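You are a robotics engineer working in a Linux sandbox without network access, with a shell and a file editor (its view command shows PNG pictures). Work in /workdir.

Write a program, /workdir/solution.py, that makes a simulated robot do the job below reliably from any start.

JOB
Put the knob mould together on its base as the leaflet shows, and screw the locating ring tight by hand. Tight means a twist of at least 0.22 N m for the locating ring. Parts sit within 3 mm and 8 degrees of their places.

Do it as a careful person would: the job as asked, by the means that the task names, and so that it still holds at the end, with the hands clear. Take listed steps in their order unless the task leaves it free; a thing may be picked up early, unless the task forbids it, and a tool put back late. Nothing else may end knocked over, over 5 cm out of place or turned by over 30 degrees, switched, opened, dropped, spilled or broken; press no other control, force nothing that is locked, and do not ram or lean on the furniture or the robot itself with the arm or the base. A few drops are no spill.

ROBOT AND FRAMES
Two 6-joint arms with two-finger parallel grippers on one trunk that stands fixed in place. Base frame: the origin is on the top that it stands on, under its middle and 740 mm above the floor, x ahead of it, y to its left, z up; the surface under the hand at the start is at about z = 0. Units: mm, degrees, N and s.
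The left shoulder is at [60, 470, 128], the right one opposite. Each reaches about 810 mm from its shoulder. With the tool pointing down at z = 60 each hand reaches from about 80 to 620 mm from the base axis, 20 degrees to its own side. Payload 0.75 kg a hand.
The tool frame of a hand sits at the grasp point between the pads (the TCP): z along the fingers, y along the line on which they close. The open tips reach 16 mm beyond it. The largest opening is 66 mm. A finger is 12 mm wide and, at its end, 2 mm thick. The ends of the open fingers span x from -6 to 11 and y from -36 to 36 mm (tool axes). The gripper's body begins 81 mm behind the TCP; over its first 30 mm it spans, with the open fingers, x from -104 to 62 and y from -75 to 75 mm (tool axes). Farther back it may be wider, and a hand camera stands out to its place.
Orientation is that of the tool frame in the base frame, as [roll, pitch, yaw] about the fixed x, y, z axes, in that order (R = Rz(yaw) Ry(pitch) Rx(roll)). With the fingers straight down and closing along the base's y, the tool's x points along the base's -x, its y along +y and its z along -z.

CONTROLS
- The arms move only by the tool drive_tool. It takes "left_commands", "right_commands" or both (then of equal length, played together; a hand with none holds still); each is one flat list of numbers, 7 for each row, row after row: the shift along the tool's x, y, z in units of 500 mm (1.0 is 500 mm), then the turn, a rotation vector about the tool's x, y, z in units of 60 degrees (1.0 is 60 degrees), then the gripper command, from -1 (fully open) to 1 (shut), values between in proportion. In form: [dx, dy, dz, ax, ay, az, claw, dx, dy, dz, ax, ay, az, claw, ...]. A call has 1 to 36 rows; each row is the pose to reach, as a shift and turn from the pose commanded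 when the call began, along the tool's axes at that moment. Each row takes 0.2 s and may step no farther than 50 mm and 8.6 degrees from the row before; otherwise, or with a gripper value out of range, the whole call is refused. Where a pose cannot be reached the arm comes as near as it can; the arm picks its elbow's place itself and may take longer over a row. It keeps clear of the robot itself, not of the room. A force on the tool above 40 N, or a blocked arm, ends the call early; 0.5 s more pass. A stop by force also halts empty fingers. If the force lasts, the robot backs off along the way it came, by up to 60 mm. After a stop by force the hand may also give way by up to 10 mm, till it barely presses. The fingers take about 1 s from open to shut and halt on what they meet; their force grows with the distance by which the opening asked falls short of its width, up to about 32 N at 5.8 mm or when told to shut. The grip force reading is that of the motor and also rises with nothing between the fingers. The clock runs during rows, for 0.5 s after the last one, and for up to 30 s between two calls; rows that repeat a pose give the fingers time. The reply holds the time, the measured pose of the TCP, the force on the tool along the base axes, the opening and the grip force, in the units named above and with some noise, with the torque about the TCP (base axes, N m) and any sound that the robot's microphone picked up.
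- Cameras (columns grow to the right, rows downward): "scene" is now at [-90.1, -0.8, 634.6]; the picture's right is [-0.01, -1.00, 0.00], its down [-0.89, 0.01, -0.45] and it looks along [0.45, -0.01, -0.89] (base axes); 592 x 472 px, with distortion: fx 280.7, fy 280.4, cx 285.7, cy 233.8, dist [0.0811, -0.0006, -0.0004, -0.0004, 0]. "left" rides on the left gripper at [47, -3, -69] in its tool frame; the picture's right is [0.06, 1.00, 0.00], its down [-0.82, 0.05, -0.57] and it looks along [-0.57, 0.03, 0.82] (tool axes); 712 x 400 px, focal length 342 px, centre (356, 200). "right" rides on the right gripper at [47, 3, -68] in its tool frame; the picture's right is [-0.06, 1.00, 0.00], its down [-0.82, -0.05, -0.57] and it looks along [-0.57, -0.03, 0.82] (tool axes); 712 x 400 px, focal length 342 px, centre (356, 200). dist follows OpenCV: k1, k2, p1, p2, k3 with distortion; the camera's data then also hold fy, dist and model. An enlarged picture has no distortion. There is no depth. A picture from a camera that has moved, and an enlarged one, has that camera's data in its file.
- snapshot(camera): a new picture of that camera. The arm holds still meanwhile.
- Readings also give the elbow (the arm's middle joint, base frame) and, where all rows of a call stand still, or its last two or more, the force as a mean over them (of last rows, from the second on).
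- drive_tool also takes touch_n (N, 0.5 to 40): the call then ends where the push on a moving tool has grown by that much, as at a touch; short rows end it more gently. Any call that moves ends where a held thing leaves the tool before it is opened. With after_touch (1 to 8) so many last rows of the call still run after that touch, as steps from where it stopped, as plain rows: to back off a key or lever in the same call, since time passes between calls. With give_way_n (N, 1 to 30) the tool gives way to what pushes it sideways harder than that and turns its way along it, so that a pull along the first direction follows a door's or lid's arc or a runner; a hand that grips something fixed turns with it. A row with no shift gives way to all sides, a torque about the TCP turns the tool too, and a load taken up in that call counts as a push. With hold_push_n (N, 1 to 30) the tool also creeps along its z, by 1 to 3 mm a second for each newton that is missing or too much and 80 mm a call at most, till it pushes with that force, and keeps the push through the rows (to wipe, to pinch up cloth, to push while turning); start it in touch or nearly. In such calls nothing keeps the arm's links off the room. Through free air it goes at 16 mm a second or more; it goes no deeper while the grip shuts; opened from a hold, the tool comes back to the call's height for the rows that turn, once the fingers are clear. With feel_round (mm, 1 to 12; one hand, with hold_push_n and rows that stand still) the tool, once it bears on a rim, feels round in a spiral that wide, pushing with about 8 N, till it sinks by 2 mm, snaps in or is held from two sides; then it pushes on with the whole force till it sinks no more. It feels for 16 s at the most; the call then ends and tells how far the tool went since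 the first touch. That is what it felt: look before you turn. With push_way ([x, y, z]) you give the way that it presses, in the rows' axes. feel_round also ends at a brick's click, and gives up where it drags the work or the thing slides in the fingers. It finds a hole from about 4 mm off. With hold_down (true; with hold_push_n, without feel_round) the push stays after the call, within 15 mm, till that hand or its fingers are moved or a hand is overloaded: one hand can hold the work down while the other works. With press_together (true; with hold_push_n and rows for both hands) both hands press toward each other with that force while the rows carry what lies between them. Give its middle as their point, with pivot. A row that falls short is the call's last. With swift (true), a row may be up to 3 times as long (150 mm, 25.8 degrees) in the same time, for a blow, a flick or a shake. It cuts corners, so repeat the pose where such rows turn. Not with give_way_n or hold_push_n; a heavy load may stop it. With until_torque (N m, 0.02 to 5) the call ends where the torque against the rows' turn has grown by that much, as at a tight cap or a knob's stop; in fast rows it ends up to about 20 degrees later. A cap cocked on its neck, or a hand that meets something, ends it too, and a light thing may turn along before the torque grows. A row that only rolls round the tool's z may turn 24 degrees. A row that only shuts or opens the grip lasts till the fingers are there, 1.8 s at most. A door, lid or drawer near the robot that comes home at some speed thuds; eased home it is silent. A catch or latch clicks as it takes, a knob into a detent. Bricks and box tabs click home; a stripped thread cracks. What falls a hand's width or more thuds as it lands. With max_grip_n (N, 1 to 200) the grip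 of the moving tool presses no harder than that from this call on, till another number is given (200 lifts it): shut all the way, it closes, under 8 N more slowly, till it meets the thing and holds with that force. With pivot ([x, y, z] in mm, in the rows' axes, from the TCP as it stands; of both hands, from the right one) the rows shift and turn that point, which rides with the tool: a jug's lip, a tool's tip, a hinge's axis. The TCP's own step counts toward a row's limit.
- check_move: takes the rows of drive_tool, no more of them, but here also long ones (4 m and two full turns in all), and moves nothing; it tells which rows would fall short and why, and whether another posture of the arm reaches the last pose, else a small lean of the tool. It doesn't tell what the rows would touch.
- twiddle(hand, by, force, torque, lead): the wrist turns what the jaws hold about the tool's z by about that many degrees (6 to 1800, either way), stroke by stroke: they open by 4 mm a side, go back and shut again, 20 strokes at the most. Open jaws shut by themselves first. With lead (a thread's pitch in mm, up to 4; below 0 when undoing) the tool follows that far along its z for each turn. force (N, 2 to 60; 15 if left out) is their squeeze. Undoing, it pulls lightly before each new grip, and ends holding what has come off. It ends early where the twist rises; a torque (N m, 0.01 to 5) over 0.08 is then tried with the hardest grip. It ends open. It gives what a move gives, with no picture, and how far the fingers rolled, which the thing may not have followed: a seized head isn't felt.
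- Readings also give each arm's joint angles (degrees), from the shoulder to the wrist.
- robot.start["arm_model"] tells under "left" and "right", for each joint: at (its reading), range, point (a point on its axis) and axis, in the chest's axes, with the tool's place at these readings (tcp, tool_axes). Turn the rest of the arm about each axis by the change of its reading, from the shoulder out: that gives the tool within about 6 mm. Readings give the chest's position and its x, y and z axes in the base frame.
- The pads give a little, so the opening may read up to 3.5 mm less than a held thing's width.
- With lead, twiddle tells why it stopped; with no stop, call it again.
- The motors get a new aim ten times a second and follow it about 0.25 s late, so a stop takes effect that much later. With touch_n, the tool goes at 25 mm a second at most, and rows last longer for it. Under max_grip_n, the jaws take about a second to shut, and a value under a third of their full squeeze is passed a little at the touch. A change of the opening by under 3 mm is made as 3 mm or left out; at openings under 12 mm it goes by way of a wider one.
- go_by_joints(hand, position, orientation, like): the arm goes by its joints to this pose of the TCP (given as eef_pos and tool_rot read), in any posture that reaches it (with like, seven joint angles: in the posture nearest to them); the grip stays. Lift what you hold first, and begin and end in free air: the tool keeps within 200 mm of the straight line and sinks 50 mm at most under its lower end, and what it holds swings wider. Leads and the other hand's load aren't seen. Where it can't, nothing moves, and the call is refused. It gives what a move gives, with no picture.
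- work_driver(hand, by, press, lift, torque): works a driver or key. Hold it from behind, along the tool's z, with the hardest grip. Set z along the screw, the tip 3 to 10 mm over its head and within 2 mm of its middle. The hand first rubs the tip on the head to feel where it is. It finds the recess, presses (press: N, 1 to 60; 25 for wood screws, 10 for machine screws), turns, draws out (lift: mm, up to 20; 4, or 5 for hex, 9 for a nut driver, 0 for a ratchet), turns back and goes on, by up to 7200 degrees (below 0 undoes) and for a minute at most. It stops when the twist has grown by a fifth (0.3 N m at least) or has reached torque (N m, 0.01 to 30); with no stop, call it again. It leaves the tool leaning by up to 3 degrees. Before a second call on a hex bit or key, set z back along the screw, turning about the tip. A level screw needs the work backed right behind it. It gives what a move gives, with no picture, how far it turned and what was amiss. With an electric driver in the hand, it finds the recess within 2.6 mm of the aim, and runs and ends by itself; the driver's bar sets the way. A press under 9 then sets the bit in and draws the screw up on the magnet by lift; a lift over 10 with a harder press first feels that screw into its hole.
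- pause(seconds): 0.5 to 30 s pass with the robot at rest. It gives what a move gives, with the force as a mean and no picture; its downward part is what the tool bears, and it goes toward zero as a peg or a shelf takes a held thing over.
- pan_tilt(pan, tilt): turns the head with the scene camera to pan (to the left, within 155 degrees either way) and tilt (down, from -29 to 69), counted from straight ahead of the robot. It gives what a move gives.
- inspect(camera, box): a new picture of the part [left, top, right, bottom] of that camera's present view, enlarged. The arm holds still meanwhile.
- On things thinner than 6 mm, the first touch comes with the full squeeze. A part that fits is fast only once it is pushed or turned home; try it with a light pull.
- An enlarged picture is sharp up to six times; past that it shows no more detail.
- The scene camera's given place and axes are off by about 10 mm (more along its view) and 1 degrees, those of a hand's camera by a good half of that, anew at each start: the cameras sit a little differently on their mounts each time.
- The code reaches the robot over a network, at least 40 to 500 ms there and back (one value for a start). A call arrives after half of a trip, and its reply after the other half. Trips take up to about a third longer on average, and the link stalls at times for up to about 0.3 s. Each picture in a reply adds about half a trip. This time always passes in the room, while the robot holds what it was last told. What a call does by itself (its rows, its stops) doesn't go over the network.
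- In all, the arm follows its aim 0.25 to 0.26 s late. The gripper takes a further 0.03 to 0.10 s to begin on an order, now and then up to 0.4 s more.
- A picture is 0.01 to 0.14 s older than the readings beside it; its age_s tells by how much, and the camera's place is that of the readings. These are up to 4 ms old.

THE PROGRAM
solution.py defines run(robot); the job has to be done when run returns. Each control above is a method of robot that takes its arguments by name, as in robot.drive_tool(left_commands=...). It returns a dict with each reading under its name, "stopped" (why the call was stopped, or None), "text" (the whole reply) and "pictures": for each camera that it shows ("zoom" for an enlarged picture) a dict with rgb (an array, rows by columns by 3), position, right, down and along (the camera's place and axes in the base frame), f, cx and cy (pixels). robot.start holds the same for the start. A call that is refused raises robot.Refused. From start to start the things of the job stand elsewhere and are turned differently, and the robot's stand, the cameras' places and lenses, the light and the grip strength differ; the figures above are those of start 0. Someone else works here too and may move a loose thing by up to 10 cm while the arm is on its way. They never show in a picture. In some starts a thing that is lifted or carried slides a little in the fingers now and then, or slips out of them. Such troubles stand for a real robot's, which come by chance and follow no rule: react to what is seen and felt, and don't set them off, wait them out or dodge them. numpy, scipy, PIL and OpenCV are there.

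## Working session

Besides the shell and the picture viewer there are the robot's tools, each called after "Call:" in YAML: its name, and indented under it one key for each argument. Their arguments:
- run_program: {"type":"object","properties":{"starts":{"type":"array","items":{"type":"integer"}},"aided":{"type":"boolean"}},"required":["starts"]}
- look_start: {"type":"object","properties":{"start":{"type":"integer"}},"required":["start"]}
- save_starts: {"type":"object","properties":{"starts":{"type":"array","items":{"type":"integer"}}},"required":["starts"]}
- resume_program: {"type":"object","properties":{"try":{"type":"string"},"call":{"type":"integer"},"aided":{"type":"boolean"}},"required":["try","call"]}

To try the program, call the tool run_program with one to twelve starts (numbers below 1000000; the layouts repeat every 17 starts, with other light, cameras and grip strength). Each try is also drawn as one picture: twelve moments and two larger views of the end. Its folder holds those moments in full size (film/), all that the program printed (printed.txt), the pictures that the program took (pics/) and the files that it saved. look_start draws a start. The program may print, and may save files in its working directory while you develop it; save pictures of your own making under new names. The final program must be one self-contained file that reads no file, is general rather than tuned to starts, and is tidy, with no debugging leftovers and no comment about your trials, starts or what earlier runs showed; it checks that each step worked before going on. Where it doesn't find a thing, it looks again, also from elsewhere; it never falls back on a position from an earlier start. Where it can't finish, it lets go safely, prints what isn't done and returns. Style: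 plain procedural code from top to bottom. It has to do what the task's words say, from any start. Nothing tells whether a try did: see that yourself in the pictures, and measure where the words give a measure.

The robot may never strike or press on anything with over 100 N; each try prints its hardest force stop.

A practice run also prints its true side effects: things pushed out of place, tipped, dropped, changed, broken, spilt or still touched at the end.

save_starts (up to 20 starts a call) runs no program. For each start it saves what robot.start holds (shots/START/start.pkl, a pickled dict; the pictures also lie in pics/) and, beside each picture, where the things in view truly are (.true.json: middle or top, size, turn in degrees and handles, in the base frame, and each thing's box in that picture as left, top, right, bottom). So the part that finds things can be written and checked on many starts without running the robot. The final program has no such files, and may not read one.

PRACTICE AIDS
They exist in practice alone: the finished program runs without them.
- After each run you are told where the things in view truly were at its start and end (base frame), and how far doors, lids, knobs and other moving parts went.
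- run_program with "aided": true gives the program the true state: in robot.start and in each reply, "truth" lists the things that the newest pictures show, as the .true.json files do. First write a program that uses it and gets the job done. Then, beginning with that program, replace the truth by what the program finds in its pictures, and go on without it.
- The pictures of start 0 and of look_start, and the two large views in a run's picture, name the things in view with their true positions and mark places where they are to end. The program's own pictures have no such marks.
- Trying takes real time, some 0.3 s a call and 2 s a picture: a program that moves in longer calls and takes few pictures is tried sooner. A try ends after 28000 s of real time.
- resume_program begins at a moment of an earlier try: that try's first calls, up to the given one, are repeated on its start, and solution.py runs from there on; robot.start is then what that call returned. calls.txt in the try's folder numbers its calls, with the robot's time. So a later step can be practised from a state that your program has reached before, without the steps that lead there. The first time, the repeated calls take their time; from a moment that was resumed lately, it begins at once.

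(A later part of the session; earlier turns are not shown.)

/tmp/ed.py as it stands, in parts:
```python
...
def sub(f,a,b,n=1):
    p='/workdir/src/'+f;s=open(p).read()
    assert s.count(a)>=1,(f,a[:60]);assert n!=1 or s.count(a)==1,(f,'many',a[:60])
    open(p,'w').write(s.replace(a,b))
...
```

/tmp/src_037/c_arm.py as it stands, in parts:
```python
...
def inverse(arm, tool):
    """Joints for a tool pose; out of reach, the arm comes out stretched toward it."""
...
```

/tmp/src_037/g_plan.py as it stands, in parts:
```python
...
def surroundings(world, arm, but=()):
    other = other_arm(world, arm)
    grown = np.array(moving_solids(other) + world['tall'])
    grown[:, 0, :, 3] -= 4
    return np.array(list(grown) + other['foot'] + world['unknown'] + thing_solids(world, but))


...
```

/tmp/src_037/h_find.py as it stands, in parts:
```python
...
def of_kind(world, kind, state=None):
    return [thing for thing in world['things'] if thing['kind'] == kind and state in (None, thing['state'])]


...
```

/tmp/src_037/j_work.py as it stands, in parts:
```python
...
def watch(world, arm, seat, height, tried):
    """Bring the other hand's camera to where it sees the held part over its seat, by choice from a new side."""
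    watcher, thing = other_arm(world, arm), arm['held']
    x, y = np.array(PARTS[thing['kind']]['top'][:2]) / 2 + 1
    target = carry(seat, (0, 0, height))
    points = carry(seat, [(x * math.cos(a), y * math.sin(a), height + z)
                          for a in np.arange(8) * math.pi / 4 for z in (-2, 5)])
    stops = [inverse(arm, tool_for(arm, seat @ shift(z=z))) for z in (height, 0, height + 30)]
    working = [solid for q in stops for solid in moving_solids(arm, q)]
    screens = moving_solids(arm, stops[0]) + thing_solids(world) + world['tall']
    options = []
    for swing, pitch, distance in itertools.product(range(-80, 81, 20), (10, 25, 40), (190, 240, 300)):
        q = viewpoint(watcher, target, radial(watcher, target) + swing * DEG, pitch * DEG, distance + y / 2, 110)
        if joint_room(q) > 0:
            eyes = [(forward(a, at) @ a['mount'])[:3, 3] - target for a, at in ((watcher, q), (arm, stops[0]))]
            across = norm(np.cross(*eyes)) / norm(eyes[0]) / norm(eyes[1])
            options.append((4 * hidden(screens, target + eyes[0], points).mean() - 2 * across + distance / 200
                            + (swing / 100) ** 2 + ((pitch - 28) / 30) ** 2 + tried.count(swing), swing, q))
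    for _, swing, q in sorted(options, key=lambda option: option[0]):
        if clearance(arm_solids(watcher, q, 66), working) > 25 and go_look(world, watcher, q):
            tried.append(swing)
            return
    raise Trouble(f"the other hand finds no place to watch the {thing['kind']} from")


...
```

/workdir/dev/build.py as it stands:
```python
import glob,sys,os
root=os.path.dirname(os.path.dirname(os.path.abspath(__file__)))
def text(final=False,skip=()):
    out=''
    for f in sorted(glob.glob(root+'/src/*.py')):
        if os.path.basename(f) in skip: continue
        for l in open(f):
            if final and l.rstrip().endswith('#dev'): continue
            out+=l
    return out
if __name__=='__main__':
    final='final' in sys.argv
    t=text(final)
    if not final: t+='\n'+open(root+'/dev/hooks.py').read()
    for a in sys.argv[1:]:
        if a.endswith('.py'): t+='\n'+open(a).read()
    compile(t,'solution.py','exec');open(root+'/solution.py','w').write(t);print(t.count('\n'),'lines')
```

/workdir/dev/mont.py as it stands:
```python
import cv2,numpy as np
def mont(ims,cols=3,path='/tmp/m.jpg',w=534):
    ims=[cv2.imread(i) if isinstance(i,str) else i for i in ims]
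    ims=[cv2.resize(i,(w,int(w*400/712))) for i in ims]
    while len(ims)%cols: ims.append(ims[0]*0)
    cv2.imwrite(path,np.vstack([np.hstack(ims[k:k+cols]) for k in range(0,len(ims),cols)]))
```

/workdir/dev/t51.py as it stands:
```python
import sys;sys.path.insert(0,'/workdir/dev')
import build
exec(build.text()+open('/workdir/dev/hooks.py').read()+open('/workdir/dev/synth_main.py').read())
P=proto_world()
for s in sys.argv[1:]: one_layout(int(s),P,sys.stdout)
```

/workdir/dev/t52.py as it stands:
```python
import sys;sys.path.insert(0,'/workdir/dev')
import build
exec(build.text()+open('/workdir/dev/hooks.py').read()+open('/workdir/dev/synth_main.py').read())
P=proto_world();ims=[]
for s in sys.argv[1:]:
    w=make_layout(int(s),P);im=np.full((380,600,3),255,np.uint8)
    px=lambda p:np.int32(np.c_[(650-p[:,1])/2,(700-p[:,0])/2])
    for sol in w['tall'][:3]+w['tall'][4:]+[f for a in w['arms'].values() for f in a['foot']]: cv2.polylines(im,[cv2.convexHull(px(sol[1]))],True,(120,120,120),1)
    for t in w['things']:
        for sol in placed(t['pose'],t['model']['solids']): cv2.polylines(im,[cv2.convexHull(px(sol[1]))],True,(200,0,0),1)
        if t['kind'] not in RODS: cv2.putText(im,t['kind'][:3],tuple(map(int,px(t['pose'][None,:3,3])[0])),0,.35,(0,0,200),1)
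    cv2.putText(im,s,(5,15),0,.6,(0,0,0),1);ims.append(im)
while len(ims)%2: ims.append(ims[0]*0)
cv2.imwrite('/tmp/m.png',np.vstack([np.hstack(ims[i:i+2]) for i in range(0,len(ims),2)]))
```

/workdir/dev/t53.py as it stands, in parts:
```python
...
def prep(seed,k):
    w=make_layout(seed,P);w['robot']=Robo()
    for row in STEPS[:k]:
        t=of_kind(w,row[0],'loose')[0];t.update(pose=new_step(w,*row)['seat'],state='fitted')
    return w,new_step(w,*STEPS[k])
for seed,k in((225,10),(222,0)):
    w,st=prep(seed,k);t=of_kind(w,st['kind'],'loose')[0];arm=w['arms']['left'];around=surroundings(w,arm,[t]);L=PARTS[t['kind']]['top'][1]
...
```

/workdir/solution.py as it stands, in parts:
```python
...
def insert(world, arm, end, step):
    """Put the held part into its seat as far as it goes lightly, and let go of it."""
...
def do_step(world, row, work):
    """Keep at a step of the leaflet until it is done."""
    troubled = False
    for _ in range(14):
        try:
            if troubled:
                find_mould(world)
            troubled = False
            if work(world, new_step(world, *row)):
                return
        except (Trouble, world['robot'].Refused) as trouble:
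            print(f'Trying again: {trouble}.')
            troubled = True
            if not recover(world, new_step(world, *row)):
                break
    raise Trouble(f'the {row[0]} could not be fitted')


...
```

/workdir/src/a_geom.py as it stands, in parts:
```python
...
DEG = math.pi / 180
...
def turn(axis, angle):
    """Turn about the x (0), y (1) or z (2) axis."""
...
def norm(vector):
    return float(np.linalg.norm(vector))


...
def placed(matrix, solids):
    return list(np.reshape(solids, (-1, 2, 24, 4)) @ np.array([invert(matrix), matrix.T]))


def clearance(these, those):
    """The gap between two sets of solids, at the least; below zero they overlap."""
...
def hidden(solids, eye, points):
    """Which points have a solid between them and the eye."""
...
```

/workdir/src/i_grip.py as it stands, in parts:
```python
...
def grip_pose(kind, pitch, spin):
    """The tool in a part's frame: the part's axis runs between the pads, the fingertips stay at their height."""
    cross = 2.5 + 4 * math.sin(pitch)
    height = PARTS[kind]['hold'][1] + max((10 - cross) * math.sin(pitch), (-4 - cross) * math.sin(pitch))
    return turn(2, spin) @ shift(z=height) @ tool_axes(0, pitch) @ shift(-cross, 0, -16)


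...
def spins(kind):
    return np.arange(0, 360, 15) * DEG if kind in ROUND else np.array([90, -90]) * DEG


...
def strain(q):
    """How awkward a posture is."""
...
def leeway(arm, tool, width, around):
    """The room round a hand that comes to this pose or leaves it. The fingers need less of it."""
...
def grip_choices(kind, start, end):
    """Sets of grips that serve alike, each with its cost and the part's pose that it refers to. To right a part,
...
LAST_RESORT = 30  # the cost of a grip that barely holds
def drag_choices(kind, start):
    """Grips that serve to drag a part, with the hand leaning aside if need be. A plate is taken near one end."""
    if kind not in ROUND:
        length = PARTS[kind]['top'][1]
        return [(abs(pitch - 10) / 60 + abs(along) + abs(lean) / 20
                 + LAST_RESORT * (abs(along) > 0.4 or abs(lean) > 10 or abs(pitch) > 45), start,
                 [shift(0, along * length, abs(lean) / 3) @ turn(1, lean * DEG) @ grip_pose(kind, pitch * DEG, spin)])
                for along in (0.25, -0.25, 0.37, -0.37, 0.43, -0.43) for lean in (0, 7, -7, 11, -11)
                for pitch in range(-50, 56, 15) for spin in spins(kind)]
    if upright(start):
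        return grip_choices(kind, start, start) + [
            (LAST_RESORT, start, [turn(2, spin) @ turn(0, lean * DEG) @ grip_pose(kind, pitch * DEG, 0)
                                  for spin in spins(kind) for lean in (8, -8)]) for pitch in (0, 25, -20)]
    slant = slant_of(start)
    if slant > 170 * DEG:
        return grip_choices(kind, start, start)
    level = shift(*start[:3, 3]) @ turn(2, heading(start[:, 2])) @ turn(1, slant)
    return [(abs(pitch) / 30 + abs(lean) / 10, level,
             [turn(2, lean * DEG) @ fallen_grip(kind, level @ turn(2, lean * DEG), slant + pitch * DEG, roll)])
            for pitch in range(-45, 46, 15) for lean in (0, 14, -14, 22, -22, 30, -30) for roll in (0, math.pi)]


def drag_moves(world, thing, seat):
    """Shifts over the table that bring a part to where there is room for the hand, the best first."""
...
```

```bash
cd /workdir && cp /tmp/final_037.py solution.py && cat runs/039_start*/out.txt > /tmp/syn2.txt; grep -c "^L" /tmp/syn2.txt; grep -c FAILED /tmp/syn2.txt; grep -c "'drag'" /tmp/syn2.txt; awk '/^L/{l=$1" "$3$4$5" "$6$7} /FAILED|Trying|cannot|Error|gap \(-[2-9]|limit|nolook|cost[1-9][0-9]/{print l": "$0}' /tmp/syn2.txt | sed 's/Trying again: //g; s/  */ /g' | cut -c1-200 | head -40
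```

```text
187
2
32
L127 [190.10.]cpu 31asked: 11 sprue bush [[94, 20]] ['cost31', 'drag'] [] gap 
L258 [240.160.]cpu 34asked: 0 ejector plate [[213, 369]] ['drag'] ['the other hand finds no place to watch the ejector plate from.'] gap 
L270 [240.160.]cpu 14asked: 0 ejector plate [[31, 303]] ['drag'] ['the other hand finds no place to watch the ejector plate from.'] gap 
L222 [240.110.]cpu 17asked: 0 ejector plate [[220, 436]] ['cost42', 'drag'] [] gap (-4.7, 'steer', 'let_go') 
L225 [290.60.]cpu 15asked: 10 cavity plate [[508, 347]] ['cost37', 'drag'] [] gap 
L364 [190.110.]cpu 20asked: 0 ejector plate [[136, 326]] ['drag'] ['the other hand finds no place to watch the ejector plate from.'] gap 
L377 [240.10.]cpu 192asked: 4 spring [[457, -292]] [] ['no way to bring the spring to its seat.'] gap FAILED
L418 [240.260.]cpu 26asked: 4 spring [[449, -71]] ['relay'] ['the other hand finds no place to watch the spring from.'] gap 
L78 [240.210.]cpu 43asked: 0 ejector plate [[210, 547]] ['cost16', 'drag'] ['the other hand finds no place to watch the ejector plate from.'] gap 
L78 [240.210.]cpu 43asked: 4 spring [[74, -43]] ['relay'] ['the other hand finds no place to watch the spring from.'] gap 
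L266 [240.60.]cpu 176asked: 4 spring [[456, -231]] [] ['no way to bring the spring to its seat.'] gap FAILED
```

```bash
cd /workdir && export OMP_NUM_THREADS=1; python dev/t52.py 377 266 && python - <<'EOF' 2>&1 | sed 's/np.float64//g; s/array//g' | cut -c1-400
s=open('/workdir/dev/t53.py').read()
exec(s[:s.index('for seed,k in')])
for seed,where in((377,(457,-292)),(266,(456,-231))):
    w,st=prep(seed,3);t=min(of_kind(w,'spring'),key=lambda t:norm(t['pose'][:2,3]-where));res=[]
    arm=w['arms']['right'];around=surroundings(w,arm,[t])
    print(seed,'gap to tall',clearance(placed(t['pose'],t['model']['solids']),w['tall']),'rack',w['things'][1]['pose'][:2,3])
    for pitch,lean,spin in itertools.product(range(-40,61,10),(0,8,-8,15,-15),spins(t['kind'])):
        tool=t['pose']@turn(2,spin)@turn(0,lean*DEG)@grip_pose(t['kind'],pitch*DEG,0);q=inverse(arm,tool)
        if strain(q)<99: res.append((round(leeway(arm,tool,t['opening'],around),1),lean,pitch,round(spin/DEG),round(strain(q),1)))
    for l in(0,8,15): print('  ',sorted([r for r in res if abs(r[1])==l],key=lambda r:-r[0])[:3])
    print('  moves',[m[:2,3] for m in itertools.islice(drag_moves(w,t,st['seat']),8)])
EOF
```

```text
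377 gap to tall 26.10306251957411 rack [ 305. -255.]
   [(12.4, 0, -40, 240, (1.5)), (0.6, 0, 40, 75, (1.3)), (0.2, 0, -40, 255, (1.1))]
   [(10.5, 8, -40, 255, (1.3)), (7.8, -8, -40, 240, (1.3)), (6.6, 8, -40, 240, (1.9))]
   [((7.7), 15, -40, 255, (1.7)), (5.9, 15, 40, 30, (2.4)), (5.7, -15, -40, 240, (1.2))]
  moves [([ 15., -26.]), ([-26., -15.]), ([ 25., -43.]), ([ 43., -25.]), ([ -0., -30.]), ([ 26., -15.]), ([-15., -26.]), ([ 69., -40.])]
266 gap to tall 23.434566094674153 rack [ 305. -205.]
   [(1.3, 0, -40, 255, (1.2)), (-0.3, 0, 40, 75, (1.3)), (-0.4, 0, -40, 240, (1.5))]
   [(9.4, 8, 40, 345, (1.6)), (9.3, -8, -40, 240, (1.4)), (8.3, 8, -40, 255, (1.4))]
   [(10.9, 15, 40, 60, (1.3)), ((7.7), 15, -40, 255, (1.9)), ((7.7), -15, -40, 240, (1.3))]
  moves [([-15., -26.]), ([ -0., -30.]), ([ 15., -26.]), ([ 26., -15.]), ([ -0., -50.]), ([ 25., -43.]), ([ 43., -25.]), ([-26., -15.])]
```

View /tmp/m.png

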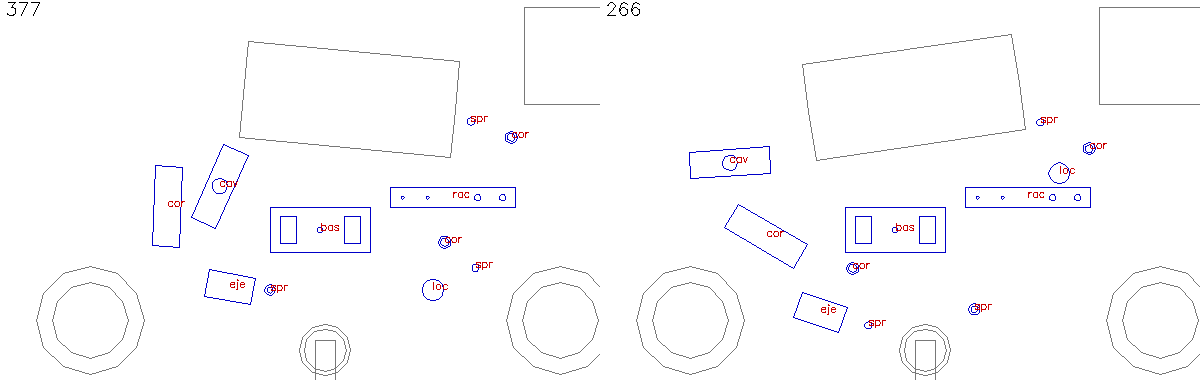

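```bash
cd /workdir && export OMP_NUM_THREADS=1; python - <<'EOF'
import sys;sys.path.insert(0,'/workdir/dev')
from ed import sub,func
sub('i_grip.py','''        return grip_choices(kind, start, start) + [
            (LAST_RESORT, start, [turn(2, spin) @ turn(0, lean * DEG) @ grip_pose(kind, pitch * DEG, 0)
                                  for spin in spins(kind) for lean in (8, -8)]) for pitch in (0, 25, -20)]''',
'''        return grip_choices(kind, start, start) + [
            (LAST_RESORT + abs(pitch) / 30, start,
             [turn(2, spin) @ turn(0, lean * DEG) @ grip_pose(kind, pitch * DEG, 0) for spin in spins(kind)])
            for pitch in range(-40, 41, 20) for lean in (8, -8)]''')
EOF
(python dev/t51.py 377 127 $(seq 500 524) > /tmp/a.txt 2>&1 & python dev/t51.py 266 $(seq 525 550) > /tmp/b.txt 2>&1; wait); cat /tmp/a.txt /tmp/b.txt > /tmp/syn3.txt;  grep -c "^L" /tmp/syn3.txt; awk '/^L/{l=$1" "$3$4$5" "$6$7} /FAILED|Trying|cannot|Error|gap \(-[2-9]|limit|nolook|cost[1-9][0-9]/{print l": "$0}' /tmp/syn3.txt | sed 's/Trying again: //g; s/  */ /g' | cut -c1-200; cat dev/drop.py dev/fall_main.py
```

```text
54
L377 [240.10.]cpu 39asked: 4 spring [[457, -292]] ['cost36', 'drag', 'relay'] [] gap 
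L127 [190.10.]cpu 31asked: 11 sprue bush [[94, 20]] ['cost31', 'drag'] [] gap 
L518 [240.210.]cpu 20asked: 4 spring [[412, 94]] [] ['the other hand finds no place to watch the spring from.'] gap 
L522 [190.110.]cpu 11asked: 7 core plate [[297, 456]] [] [] gap (-2.8, 'settle', 'take_hold') 
L266 [240.60.]cpu 27asked: 4 spring [[456, -231]] ['cost36', 'drag'] [] gap 
L550 [240.210.]cpu 23asked: 4 spring [[176, -189]] ['relay'] ['the other hand finds no place to watch the spring from.'] gap 
# practice only: let a held part go in mid-carry
DROP=[None];OPEN_AT=[None]
_as_rows,_send=as_rows,send
def as_rows(arm,aims):
    out=_as_rows(arm,aims)
    if OPEN_AT[0] is not None:
        rows=next(iter(out.values()))
        for k in range(max(0,len(aims)-OPEN_AT[0]),len(aims)): rows[7*k+6]=float(np.clip(1-(arm['width']+9)/33.5,-1,1))
    return out
def send(world,arm,aims,**options):
    if DROP[0] is not None and arm['held'] and sys._getframe(1).f_code.co_name=='glide':
        k=max(6,int(len(aims)*DROP[0]));DROP[0]=None
        if k>30: _send(world,arm,aims[:k-20]);aims=aims[k-20:];k=20
        OPEN_AT[0]=4
        try: _send(world,arm,aims[:k])
        finally:
            OPEN_AT[0]=None;print('DROPPED at',true_tool(arm)[:3,3].round())
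    else: _send(world,arm,aims,**options)
_pick_up=pick_up;ARMED=[None]
def pick_up(world,plan):
    _pick_up(world,plan)
    DROP[0],ARMED[0]=ARMED[0],None
def run(robot):
    np.set_printoptions(precision=2,suppress=True,linewidth=170)
    sys.stdout=open('out.txt','w',buffering=1)
    first=0
    try:
        if robot.start['clock']>1:
            first,world=pickle.load(open(open('/workdir/dev/resume.txt').read().strip(),'rb'));world['robot']=robot
        else:
            world=wake(robot);survey(world)
            print('found',len(world['things'])-1)
        rnd=np.random.default_rng(int(abs(world['base']['pose'][0,3])*1000))
        drops=[rnd.choice(p) for p in ([1,2],[3,4],[5,6],[8,9])]+[11,12]
        for k,row in enumerate(STEPS+STEPS[-1:]):
            if k<first: continue
            STEP[0]=k;checkpoint(world,'step');print('STEP',k,row[0],round(world['clock']),'fit',SHOWN[0]+1,'cpu',round(time.process_time()))
            ARMED[0]=rnd.uniform(0.4,0.85) if k in drops and not (first and k==first) else None
            try: do_step(world,row,advance if k<13 else screw_tight)
            except Trouble as t:
                print('STEP FAILED',t)
                if k in (0,7,10,12): break
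                forget(world,[x for x in of_kind(world,row[0]) if x['state']=='lost' or x['fallen'] and x['state']!='fitted'])
        park_both(world)
        print('DONE')
    except Exception as e: traceback.print_exc(file=sys.stdout);print('FAILED',e)
    print('cpu',round(time.process_time()),'mem',resource.getrusage(0).ru_maxrss//1000)
```

```bash
cd /workdir && export OMP_NUM_THREADS=1; python - <<'EOF'
import sys;sys.path.insert(0,'/workdir/dev')
from ed import sub,func
sub('j_work.py','(10, 25, 40), (190, 240, 300)):','(10, 25, 40), (190, 240, 300, 380)):')
sub('j_work.py','''            options.append((4 * hidden(screens, target + eyes[0], points).mean() - 2 * across + distance / 200
                            + (swing / 100) ** 2 + ((pitch - 28) / 30) ** 2 + tried.count(swing), swing, q))''',
'''            unseen = hidden(screens, target + eyes[0], points).mean()
            awkward = distance / 200 + 2 * (distance > 300) + (swing / 100) ** 2 + ((pitch - 28) / 30) ** 2
            options.append((4 * unseen - 2 * across + awkward + tried.count(swing), swing, q))''')
EOF
(python dev/t51.py 518 550 143 > /tmp/a.txt 2>&1 & python dev/t51.py 172 418 78 > /tmp/b.txt 2>&1; wait); cat /tmp/a.txt /tmp/b.txt | grep -E "^L|Trying" | cut -c1-150
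```

```text
L518 base [240. 210.] cpu 20 asked 0
L550 base [240. 210.] cpu 11 asked 0
L143 base [240. 260.] cpu 10 asked 0
L172 base [240. 210.] cpu 12 asked 0
L418 base [240. 260.] cpu 11 asked 0
L78 base [240. 210.] cpu 11 asked 0
```

```bash
cd /workdir && sed -i 's/drops=\[rnd.choice(p) for p in (\[1,2\],\[3,4\],\[5,6\],\[8,9\])\]+\[11,12\]/drops=[0,7,10]+list(rnd.choice([1,2,3,4,5,6,8,9,11,12],2,replace=False))/; s/rnd.uniform(0.4,0.85) if k in drops/rnd.uniform(0.25,0.8) if k in drops/' dev/fall_main.py && grep -n "drops" dev/fall_main.py | cut -c1-140 && python dev/lint.py | head -2 && python dev/build.py dev/drop.py dev/fall_main.py
```

```text
16:        drops=[0,7,10]+list(rnd.choice([1,2,3,4,5,6,8,9,11,12],2,replace=False))
20:            ARMED[0]=rnd.uniform(0.25,0.8) if k in drops and not (first and k==first) else None
unused top ['run']
2299 lines; >120: 0 >130: 0 max 120
2410 lines
```

Call:
run_program:
  starts: [114,115,116,117,118,119,122,125]

```text
start 114: the program ran to its end; ended at 3085 s after 1793 calls; force stops 0; side effects: km cavity was dropped, not set down; km core was dropped, not set down; km ejector was dropped, not set down; picture: runs/040_start114/film.png
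truly, at the start (base frame, mm): ejector plate middle [197.0, 346.0, 7.0], turned 22.0 degrees; core plate middle [327.0, 398.0, 9.0], turned -92.0 degrees; cavity plate middle [458.0, 481.0, 14.0], turned -170.0 degrees; ejector pin middle [355.0, -5.0, 34.0], turned -90.0 degrees; guide pillar middle [355.0, -155.0, 37.0], turned -90.0 degrees; return spring middle [213.0, -78.0, 10.0], turned 72.0 degrees; core insert middle [160.0, -195.0, 10.0], turned 2.0 degrees; ejector pin middle [355.0, -55.0, 34.0], turned -90.0 degrees; guide pillar middle [355.0, -205.0, 37.0], turned -90.0 degrees; return spring middle [282.0, -131.0, 10.0], turned -136.0 degrees; core insert middle [132.0, 32.0, 10.0], turned -138.0 degrees; sprue bush middle [370.0, 36.0, 18.0], turned -155.0 degrees; locating ring middle [470.0, -242.0, 10.0], turned 64.0 degrees; mould base middle [290.0, 160.0, 24.0], turned -90.0 degrees; mould leaflet middle [547.0, 102.0, 133.0], turned -81.0 degrees
truly, at the end (base frame, mm): ejector plate middle [290.0, 160.0, 21.0], turned -89.0 degrees; core plate middle [290.0, 160.0, 57.0], turned -91.0 degrees; cavity plate middle [290.0, 160.0, 80.0], turned 89.0 degrees; guide pillar middle [291.0, 224.0, 59.0], turned 27.0 degrees; guide pillar middle [290.0, 96.0, 59.0], turned -60.0 degrees; sprue bush middle [391.0, 31.0, 11.0], turned -103.0 degrees; locating ring middle [290.0, 160.0, 96.0], turned 48.0 degrees; mould base middle [290.0, 160.0, 24.0], turned -90.0 degrees; stripped gun body middle [350.0, -665.0, 75.0], turned -90.0 degrees

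start 115: the program ran to its end; ended at 2332 s after 1549 calls; force stops 1, the hardest at 41 N; side effects: none; picture: runs/040_start115/film.png
truly, at the start (base frame, mm): ejector plate middle [21.0, 217.0, 7.0], turned 137.0 degrees; core plate middle [197.0, 325.0, 9.0], turned -83.0 degrees; cavity plate middle [354.0, 323.0, 14.0], turned -97.0 degrees; ejector pin middle [305.0, -105.0, 34.0], turned -90.0 degrees; guide pillar middle [305.0, -255.0, 37.0], turned -90.0 degrees; return spring middle [220.0, -345.0, 10.0], turned 132.0 degrees; core insert middle [341.0, 39.0, 10.0], turned -147.0 degrees; ejector pin middle [305.0, -155.0, 34.0], turned -90.0 degrees; guide pillar middle [305.0, -305.0, 37.0], turned -90.0 degrees; return spring middle [394.0, -3.0, 10.0], turned -7.0 degrees; core insert middle [199.0, -251.0, 10.0], turned -48.0 degrees; sprue bush middle [112.0, -20.0, 18.0], turned -158.0 degrees; locating ring middle [383.0, -165.0, 10.0], turned 104.0 degrees; mould base middle [240.0, 60.0, 24.0], turned -90.0 degrees; mould leaflet middle [565.0, 3.0, 133.0], turned -86.0 degrees
truly, at the end (base frame, mm): ejector plate middle [240.0, 60.0, 21.0], turned 90.0 degrees; core plate middle [240.0, 60.0, 57.0], turned -90.0 degrees; cavity plate middle [240.0, 60.0, 80.0], turned -91.0 degrees; guide pillar middle [240.0, -4.0, 59.0], turned -62.0 degrees; guide pillar middle [241.0, 124.0, 59.0], turned -45.0 degrees; sprue bush middle [240.0, 60.0, 85.0], turned 172.0 degrees; locating ring middle [240.0, 60.0, 96.0], turned 138.0 degrees; mould base middle [240.0, 60.0, 24.0], turned -90.0 degrees; red test plug middle [222.0, 686.0, 6.0], turned 0.0 degrees; brown test plug middle [270.0, 686.0, 6.0], turned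 0.0 degrees; blue test plug middle [174.0, 686.0, 6.0], turned 0.0 degrees

start 116: the program ran to its end; ended at 2466 s after 1513 calls; force stops 1, the hardest at 40 N; side effects: none; picture: runs/040_start116/film.png
truly, at the start (base frame, mm): ejector plate middle [118.0, 172.0, 7.0], turned -69.0 degrees; core plate middle [315.0, 304.0, 9.0], turned 40.0 degrees; cavity plate middle [523.0, 367.0, 14.0], turned -7.0 degrees; ejector pin middle [355.0, -105.0, 34.0], turned -90.0 degrees; guide pillar middle [355.0, -255.0, 37.0], turned -90.0 degrees; ejector pin middle [355.0, -155.0, 34.0], turned -90.0 degrees; guide pillar middle [355.0, -305.0, 37.0], turned -90.0 degrees; return spring middle [465.0, -235.0, 10.0], turned -31.0 degrees; core insert middle [396.0, 86.0, 10.0], turned 11.0 degrees; mould base middle [290.0, 60.0, 24.0], turned -90.0 degrees; mould leaflet middle [534.0, 73.0, 133.0], turned -92.0 degrees; hot end leaflet middle [638.0, -560.0, 133.0], turned -90.0 degrees
truly, at the end (base frame, mm): ejector plate middle [290.0, 60.0, 21.0], turned -90.0 degrees; core plate middle [290.0, 60.0, 57.0], turned -90.0 degrees; cavity plate middle [290.0, 60.0, 80.0], turned -91.0 degrees; guide pillar middle [289.0, -4.0, 59.0], turned -86.0 degrees; guide pillar middle [290.0, 124.0, 59.0], turned -43.0 degrees; sprue bush middle [290.0, 61.0, 85.0], turned 2.0 degrees; locating ring middle [290.0, 60.0, 96.0], turned 91.0 degrees; mould base middle [290.0, 60.0, 24.0], turned -90.0 degrees

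start 117: the program ran to its end; ended at 8478 s after 6754 calls; force stops 1, the hardest at 40 N; side effects: none; picture: runs/040_start117/film.png
truly, at the start (base frame, mm): core plate middle [289.0, 330.0, 9.0], turned -68.0 degrees; cavity plate middle [479.0, 406.0, 14.0], turned 177.0 degrees; ejector pin middle [305.0, -55.0, 34.0], turned -90.0 degrees; guide pillar middle [305.0, -205.0, 37.0], turned -90.0 degrees; return spring middle [257.0, -283.0, 10.0], turned 172.0 degrees; core insert middle [341.0, 130.0, 10.0], turned 145.0 degrees; ejector pin middle [305.0, -105.0, 34.0], turned -90.0 degrees; guide pillar middle [305.0, -255.0, 37.0], turned -90.0 degrees; mould base middle [240.0, 110.0, 24.0], turned -90.0 degrees; mould leaflet middle [531.0, 136.0, 133.0], turned -100.0 degrees
truly, at the end (base frame, mm): ejector plate middle [240.0, 110.0, 21.0], turned -90.0 degrees; core plate middle [240.0, 111.0, 57.0], turned -90.0 degrees; cavity plate middle [240.0, 111.0, 80.0], turned 89.0 degrees; ejector pin middle [309.0, 34.0, 3.0], turned -5.0 degrees; guide pillar middle [241.0, 174.0, 59.0], turned 175.0 degrees; ejector pin middle [305.0, -105.0, 34.0], turned 27.0 degrees; guide pillar middle [240.0, 46.0, 59.0], turned -131.0 degrees; sprue bush middle [240.0, 111.0, 85.0], turned 83.0 degrees; locating ring middle [240.0, 111.0, 96.0], turned 98.0 degrees; mould base middle [240.0, 110.0, 24.0], turned -90.0 degrees; wide nozzle middle [300.0, -780.0, 251.0], turned -90.0 degrees; mould leaflet middle [531.0, 136.0, 133.0], turned -100.0 degrees; hot end leaflet middle [588.0, -510.0, 133.0], turned -90.0 degrees; screw-on guard middle [300.0, -780.0, 160.0], turned -90.0 degrees

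start 118: the program ran to its end; ended at 2984 s after 2003 calls; force stops 1, the hardest at 40 N; side effects: none; picture: runs/040_start118/film.png
truly, at the start (base frame, mm): ejector plate middle [164.0, 158.0, 7.0], turned -113.0 degrees; core plate middle [230.0, 329.0, 9.0], turned 40.0 degrees; cavity plate middle [405.0, 278.0, 14.0], turned 79.0 degrees; ejector pin middle [355.0, -105.0, 34.0], turned -90.0 degrees; core insert middle [442.0, -200.0, 10.0], turned -61.0 degrees; ejector pin middle [355.0, -155.0, 34.0], turned -90.0 degrees; mould base middle [290.0, 60.0, 24.0], turned -90.0 degrees; mould leaflet middle [585.0, 49.0, 133.0], turned -92.0 degrees; hot end leaflet middle [638.0, -560.0, 133.0], turned -90.0 degrees
truly, at the end (base frame, mm): ejector plate middle [290.0, 61.0, 21.0], turned -89.0 degrees; core plate middle [290.0, 61.0, 57.0], turned -90.0 degrees; cavity plate middle [290.0, 61.0, 80.0], turned 89.0 degrees; guide pillar middle [289.0, -3.0, 59.0], turned 73.0 degrees; guide pillar middle [290.0, 125.0, 59.0], turned -60.0 degrees; sprue bush middle [289.0, 62.0, 85.0], turned 14.0 degrees; locating ring middle [290.0, 61.0, 96.0], turned -58.0 degrees; mould base middle [290.0, 61.0, 24.0], turned -90.0 degrees

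start 119: the program ran to its end; ended at 2407 s after 1472 calls; force stops 0; side effects: none; picture: runs/040_start119/film.png
truly, at the start (base frame, mm): ejector plate middle [193.0, 216.0, 7.0], turned 9.0 degrees; core plate middle [106.0, 329.0, 9.0], turned -161.0 degrees; cavity plate middle [382.0, 236.0, 14.0], turned -90.0 degrees; ejector pin middle [305.0, -155.0, 34.0], turned -90.0 degrees; guide pillar middle [305.0, -305.0, 37.0], turned -90.0 degrees; return spring middle [385.0, -171.0, 10.0], turned 83.0 degrees; core insert middle [233.0, 149.0, 10.0], turned -77.0 degrees; ejector pin middle [305.0, -205.0, 34.0], turned -90.0 degrees; guide pillar middle [305.0, -355.0, 37.0], turned -90.0 degrees; return spring middle [245.0, -460.0, 10.0], turned -128.0 degrees; core insert middle [323.0, -69.0, 10.0], turned -75.0 degrees; sprue bush middle [138.0, -226.0, 18.0], turned -146.0 degrees; locating ring middle [384.0, -82.0, 10.0], turned -32.0 degrees; mould base middle [240.0, 10.0, 24.0], turned -90.0 degrees; mould leaflet middle [553.0, -38.0, 133.0], turned -98.0 degrees
truly, at the end (base frame, mm): ejector plate middle [240.0, 10.0, 21.0], turned -89.0 degrees; core plate middle [58.0, 269.0, 9.0], turned -153.0 degrees; cavity plate middle [382.0, 237.0, 14.0], turned -89.0 degrees; ejector pin middle [240.0, 37.0, 46.0], turned -58.0 degrees; guide pillar middle [240.0, -54.0, 59.0], turned -60.0 degrees; return spring middle [240.0, 38.0, 38.0], turned -171.0 degrees; core insert middle [328.0, 140.0, 10.0], turned 111.0 degrees; ejector pin middle [241.0, -16.0, 46.0], turned -45.0 degrees; guide pillar middle [240.0, 74.0, 59.0], turned -128.0 degrees; return spring middle [241.0, -16.0, 38.0], turned -124.0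 degrees; core insert middle [323.0, -69.0, 10.0], turned -75.0 degrees; sprue bush middle [138.0, -226.0, 18.0], turned -146.0 degrees; locating ring middle [384.0, -81.0, 10.0], turned -32.0 degrees; red test plug middle [222.0, 636.0, 6.0], turned 0.0 degrees; brown test plug middle [270.0, 636.0, 6.0], turned 0.0 degrees; blue test plug middle [174.0, 636.0, 6.0], turned 0.0 degrees

start 122: the program ran to its end; ended at 2099 s after 1681 calls; force stops 2, the hardest at 40 N; side effects: none; picture: runs/040_start122/film.png
truly, at the start (base frame, mm): core plate middle [315.0, 268.0, 9.0], turned -57.0 degrees; cavity plate middle [393.0, 70.0, 14.0], turned 94.0 degrees; ejector pin middle [355.0, -105.0, 34.0], turned -90.0 degrees; guide pillar middle [355.0, -255.0, 37.0], turned -90.0 degrees; return spring middle [440.0, -148.0, 10.0], turned 148.0 degrees; ejector pin middle [355.0, -155.0, 34.0], turned -90.0 degrees; guide pillar middle [355.0, -305.0, 37.0], turned -90.0 degrees; return spring middle [247.0, -243.0, 10.0], turned 40.0 degrees; core insert middle [262.0, -80.0, 10.0], turned 39.0 degrees; sprue bush middle [533.0, -236.0, 18.0], turned 60.0 degrees; locating ring middle [247.0, -391.0, 10.0], turned 52.0 degrees; mould base middle [290.0, 60.0, 24.0], turned -90.0 degrees; mould leaflet middle [567.0, 143.0, 133.0], turned -98.0 degrees
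truly, at the end (base frame, mm): ejector plate middle [290.0, 61.0, 21.0], turned -90.0 degrees; core plate middle [290.0, 60.0, 57.0], turned -90.0 degrees; cavity plate middle [290.0, 61.0, 80.0], turned 89.0 degrees; guide pillar middle [289.0, -4.0, 59.0], turned -53.0 degrees; guide pillar middle [290.0, 124.0, 59.0], turned -75.0 degrees; sprue bush middle [290.0, 61.0, 85.0], turned 105.0 degrees; locating ring middle [290.0, 61.0, 96.0], turned -21.0 degrees; mould base middle [290.0, 60.0, 24.0], turned -90.0 degrees

start 125: the program ran to its end; ended at 2847 s after 1741 calls; force stops 1, the hardest at 40 N; side effects: none; picture: runs/040_start125/film.png
truly, at the start (base frame, mm): core plate middle [238.0, 602.0, 9.0], turned -19.0 degrees; cavity plate middle [474.0, 580.0, 14.0], turned 84.0 degrees; ejector pin middle [355.0, 95.0, 34.0], turned -90.0 degrees; guide pillar middle [355.0, -55.0, 37.0], turned -90.0 degrees; return spring middle [439.0, 274.0, 10.0], turned -71.0 degrees; core insert middle [319.0, -148.0, 10.0], turned 61.0 degrees; ejector pin middle [355.0, 45.0, 34.0], turned -90.0 degrees; guide pillar middle [355.0, -105.0, 37.0], turned -90.0 degrees; sprue bush middle [466.0, -21.0, 18.0], turned 33.0 degrees; locating ring middle [447.0, 117.0, 10.0], turned 43.0 degrees; mould base middle [290.0, 260.0, 24.0], turned -90.0 degrees; mould leaflet middle [605.0, 255.0, 133.0], turned -87.0 degrees
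truly, at the end (base frame, mm): ejector plate middle [290.0, 260.0, 21.0], turned -88.0 degrees; core plate middle [290.0, 260.0, 57.0], turned -91.0 degrees; cavity plate middle [290.0, 260.0, 80.0], turned -91.0 degrees; guide pillar middle [291.0, 324.0, 59.0], turned -61.0 degrees; guide pillar middle [290.0, 196.0, 59.0], turned -90.0 degrees; sprue bush middle [290.0, 260.0, 85.0], turned 50.0 degrees; locating ring middle [290.0, 260.0, 96.0], turned -14.0 degrees; wide nozzle middle [350.0, -630.0, 251.0], turned -90.0 degrees; mould base middle [290.0, 260.0, 24.0], turned -90.0 degrees; screw-on guard middle [350.0, -630.0, 160.0], turned -90.0 degrees; stripped gun body middle [350.0, -565.0, 75.0], turned -90.0 degrees; mould leaflet middle [605.0, 255.0, 133.0], turned -87.0 degrees
```

```bash
cd /workdir && cp /tmp/final_037.py solution.py && for d in runs/040_start*; do echo "== $d"; grep -E "^STEP [0-9]|DROPPED|STEP FAILED|^DONE|^FAILED|Error" $d/out.txt | awk '/^STEP [0-9]/{s=$2" "$3" "$4;next} {print s": "$0}' | sed 's/  */ /g' | cut -c1-90 | tr '\n' ';'; echo; done
```

```text
== runs/040_start114
0 ejector plate: DROPPED at [270. 264. 129.];2 ejector pin: DROPPED at [311. 90. 132.];5 guide pillar: DROPPED at [352. 127. 150.];7 core plate: DROPPED at [336. 328. 177.];10 cavity plate: DROPPED at [375. 245. 346.];11 sprue bush: STEP FAILED the sprue bush could not be fitted;13 locating ring: DONE;
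== runs/040_start115
0 ejector plate: DROPPED at [142. 89. 120.];3 spring 642: DROPPED at [272. 71. 135.];7 core plate: DROPPED at [247. 96. 146.];9 core insert: DROPPED at [308. 40. 133.];10 cavity plate: DROPPED at [352. 299. 191.];13 locating ring: DONE;
== runs/040_start116
0 ejector plate: DROPPED at [235. 72. 116.];3 spring 699: DROPPED at [ 393. -239. 140.];6 guide pillar: DROPPED at [ 344. -146. 140.];7 core plate: DROPPED at [313. 295. 186.];10 cavity plate: DROPPED at [356. 336. 179.];13 locating ring: DONE;
== runs/040_start117
0 ejector plate: DROPPED at [219. 148. 131.];1 ejector pin: STEP FAILED the ejector pin could not be fitted;2 ejector pin: STEP FAILED the ejector pin could not be fitted;3 spring 6900: DROPPED at [150. 214. 139.];6 guide pillar: DROPPED at [290. -63. 153.];7 core plate: DROPPED at [268. 163. 158.];10 cavity plate: DROPPED at [398. 389. 182.];13 locating ring: DONE;
== runs/040_start118
0 ejector plate: DROPPED at [266. 76. 108.];4 spring 759: DROPPED at [ 348. -176. 154.];6 guide pillar: DROPPED at [ 355. -178. 146.];7 core plate: DROPPED at [236. 314. 189.];10 cavity plate: DROPPED at [316. 88. 147.];13 locating ring: DONE;
== runs/040_start119
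0 ejector plate: DROPPED at [213. 104. 132.];3 spring 727: DROPPED at [282. -9. 129.];5 guide pillar: DROPPED at [327. -85. 220.];7 core plate: DROPPED at [114. 153. 161.];7 core plate: STEP FAILED the core plate could not be fitted;7 core plate: DONE;
== runs/040_start122
0 ejector plate: DROPPED at [101. 250. 140.];6 guide pillar: DROPPED at [ 355. -244. 139.];7 core plate: DROPPED at [319. 268. 184.];9 core insert: DROPPED at [289. 14. 145.];10 cavity plate: DROPPED at [389. 66. 187.];13 locating ring: DONE;
== runs/040_start125
0 ejector plate: DROPPED at [274. 256. 100.];1 ejector pin: DROPPED at [366. 115. 168.];7 core plate: DROPPED at [318. 501. 170.];8 core insert: DROPPED at [308. 202. 166.];10 cavity plate: DROPPED at [419. 497. 307.];13 locating ring: DONE;
```

```bash
cd /workdir; cmp solution.py /tmp/final_037.py; awk '/^STEP 1 /,/^STEP 2 /' runs/040_start117/out.txt | grep -v "checkpoint\|dumped" | sed 's/  */ /g' | cut -c1-150 | head -42; grep "SEAT ejector pl" runs/040_start117/out.txt | cut -c1-150
```

```text
STEP 1 ejector pin 453 fit 28 cpu 90
PLAN ejector pin right 0.7 [300. -57. 5.] [237. 136. 16.] [ 60. -64. 101. -2. 23. 2.] [ 74. -39. 55. 1. 44. -1.]
 grip [0.93, 0.85, 0.89, 0.86, 0.97] [ 0.5 1. 0.4 1.2 -0.8 0. ]
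 miss [ 1.63 -2.04 9.12 -0.84 0.47 0.1 ] in hand [19.9 -0. 41.5] [-28.4 -0.1]
 miss [ 0.29 0.48 -0.89 0.61 -0.38 -0.25] in hand [19.2 -0.1 41.9] [-27.9 -0. ]
 lower 3 [ 3.1 4. 11.4 1.2 -0.8 -0.3] 14
 lower 3 [ 1.5 1.4 11.3 0.2 -0.2 -0.2] 3
 lower 6 [ 1.5 1.3 11.3 0.1 -0.2 -0.2] 14
 lower 10 [ 1.5 1. 11.3 0.1 -0.3 -0.2] 13
 grip [0.91, 0.93, 0.91, 0.89, 0.71] [-0.9 -1.4 0.2 -2.5 1.5 -0. ]
 miss [ 3.3 1.96 12.51 0.7 -0.18 -0.4 ] in hand [20.8 -0.1 40.6] [-30.4 -0. ]
 miss [ 0.23 -0.22 -0.61 0.39 -0.55 0.02] in hand [21. -0.1 40.4] [-30.5 -0.1]
 lower 3 [ 1.8 0.5 11.8 0.7 -0.4 -0.2] 9
 lower 3 [ 0.7 -0.4 11.8 0.3 -0.2 0.1] 2
 lower 6 [ 0.7 -0.4 11.8 0.3 -0.2 -0. ] 7
 lower 10 [ 0.6 -0.5 11.8 0. 0. -0.1] 8
 grip [0.91, 0.91, 0.89, 0.82, 0.57] [ 0.2 0.4 0. 0.3 -0.1 0. ]
 miss [-0.21 -1.5 7.56 -0.5 0.1 0.25] in hand [21. -0. 40.4] [-30.6 -0.1]
 miss [-0.16 -0.03 -0.16 0.09 -0.04 0.08] in hand [21. -0.1 40.4] [-30.6 -0.1]
 lower 4 [ 1.3 2.7 11.5 0.8 -0.3 0. ] 12
 lower 3 [ 1. 2.3 11.5 0.7 -0.2 -0.1] 3
 lower 6 [ 0.8 2.2 11.5 0.4 -0.2 0.3] 6
 lower 10 [ 0.9 2.2 11.5 0.4 -0.2 0.2] 11
 grip [0.91, 0.98, 0.91, 0.78, 0.72] [ 0.1 0.1 -0.3 -1. 0.6 0. ]
 miss [ 2.09 -0.67 8.43 0.38 -0.4 0.24] in hand [21.6 -0.1 39.9] [-31.4 -0.1]
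 miss [-0. 0.38 -0.1 0.36 -0.07 0.2 ] in hand [21.4 -0.1 40.1] [-31.3 -0.1]
 lower 4 [ 0.8 2.1 11.5 0.3 -0.3 -0.4] 7
 lower 3 [ 0.6 1.8 11.5 0.3 -0.2 -0.3] 4
 lower 6 [ 0.5 1.7 11.5 0.3 0.1 -0.2] 6
 lower 10 [ 0.4 1.5 11.6 0.3 0.1 -0.3] 10
 grip [0.95, 0.93, 0.89, 0.93, 0.69] [ 0.3 0.6 -0.2 -0.3 0.2 0. ]
Trying again: the ejector pin does not go in.
 grip [0.79, 0.8, 0.79, 0.8, 0.83] [ 0.1 0.3 0. 0.3 -0.1 0. ]
 grip [0.88, 0.88, 0.93, 0.76, 0.89] [-0. -0.2 0.1 0.1 -0.2 -0. ]
 lower -6 [ 0.6 0.9 -0.3 0.5 -0.4 0.3] 10
 MOULD [ 0.6 0.9 -0.8 0.2 -0.1 0. ] [np.float64(0.84), np.float64(0.84), np.float64(0.84), np.float64(0.84), np.float64(0.41)]
PLAN ejector pin left 0.7 [301. -55. 5.] [237. 136. 16.] [-66. -43. 62. 3. 51. -7.] [-56. -76. 112. -18. 39. 47.]
 grip [0.94, 0.94, 0.93, 0.84, 0.59] [ 0.3 -0.1 0.1 -0.5 -0.5 -0. ]
 miss [-0.33 -1.2 8.9 -0.76 0.09 -0.14] in hand [14.5 0.1 43.4] [-18.6 -0.1]
 miss [-0.43 -0.52 1.45 -0.09 0.22 -0.23] in hand [14.5 -0.1 43.1] [-18.2 0. ]
 miss [ 0.24 -1.02 -0.3 0.83 0.28 0.12] in hand [14.3 -0. 43.8] [-19. -0.]
 miss [-0.89 2.05 -0.18 2.51 0.26 -0.53] in hand [14.6 0.1 43.3] [-21. -1.5]
  SEAT ejector plate [ 0.09  0.05 -0.07  0.   -0.05  0.21] [0.84, 0.85, 0.86, 0.53, 0.44, 0.45, 0.15, 0.26] 218.0
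```

```bash
cd /workdir && awk '/^STEP 0 /,/^STEP 1 /' runs/040_start117/out.txt | grep -E "PLAN|FALLEN|Trying|DROP|>>|fit0" | sed 's/  */ /g' | cut -c1-130; cat dev/mfit.py | head -12; python - <<'EOF'
import cv2,numpy as np
ims=[cv2.imread(f'/workdir/runs/040_start117/fit{k:03d}.jpg') for k in (19,21,27,32)]
ims=[im[:,-712:] for im in ims]
cv2.imwrite('/tmp/m.jpg',np.vstack([np.hstack(ims[:2]),np.hstack(ims[2:])]))
EOF
```

```text
PLAN ejector plate left 1.3 [146. 308. 1.] [237. 109. 14.] [-61. -95. 140. -0. 45. -51.] [-64. -60. 93. -0. 58. 26.]
DROPPED at [219. 148. 131.]
Trying again: the ejector plate is not between the fingers.
 fit018 ejector plate sup [0.23] n [68 46] x [ 0.3 0.9 0.9 -0.5 1.6 0.4]
 FALLEN ejector plate 0.23 [0.23] [182. 123. 18.] 25 146
 FALLEN ejector plate 0.66 [0.8] [123. 168. 8.] 0 -136
PLAN ejector plate left 0.9 [123. 168. -0.] [237. 109. 14.] [-83. -77. 121. 11. 39. -51.] [-62. -65. 101. -7. 46. 33.]
 fit020 ejector plate sup [0.7] n [170] x [-0.3 -0.1 0.1 -0.6 -0.8 0. ]
 fit021 ejector plate sup [0.69] n [202] x [-0.2 0.1 0.1 -0. -0.1 -0.1]
 fit022 ejector plate sup [0.62] n [150] x [ 0.1 -0.1 -0.3 0. -0. -0. ]
 fit023 ejector plate sup [0.68 0.93] n [143 264] x [-0. -0. 0.1 0. 0.1 0. ]
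 fit024 ejector plate sup [0.7 0.95] n [149 268] x [ 0. 0. 0. 0.1 0. -0.1]
 fit025 ejector plate sup [0.67 0.92] n [151 217] x [-0.1 0. 0.1 -0.5 -0. 0. ]
 fit026 ejector plate sup [0.64 0.87] n [133 216] x [-0.1 -0.1 0.1 -0.4 0.1 0. ]
import cv2,numpy as np,sys
# usage: mont.py run:fit run:fit ... -> /tmp/m.jpg, two columns of 640 (double pictures take a whole row)
tiles=[]
for a in sys.argv[1:]:
    d,k=a.split(':');i=cv2.imread(f'/workdir/runs/{d}/fit{int(k):03d}.jpg')
    for j in range(0,i.shape[1],712): tiles.append(cv2.resize(i[:,j:j+712],(534,300)))
while len(tiles)%3: tiles.append(tiles[0]*0)
cv2.imwrite('/tmp/m.jpg',np.vstack([np.hstack(tiles[k:k+3]) for k in range(0,len(tiles),3)]))
```

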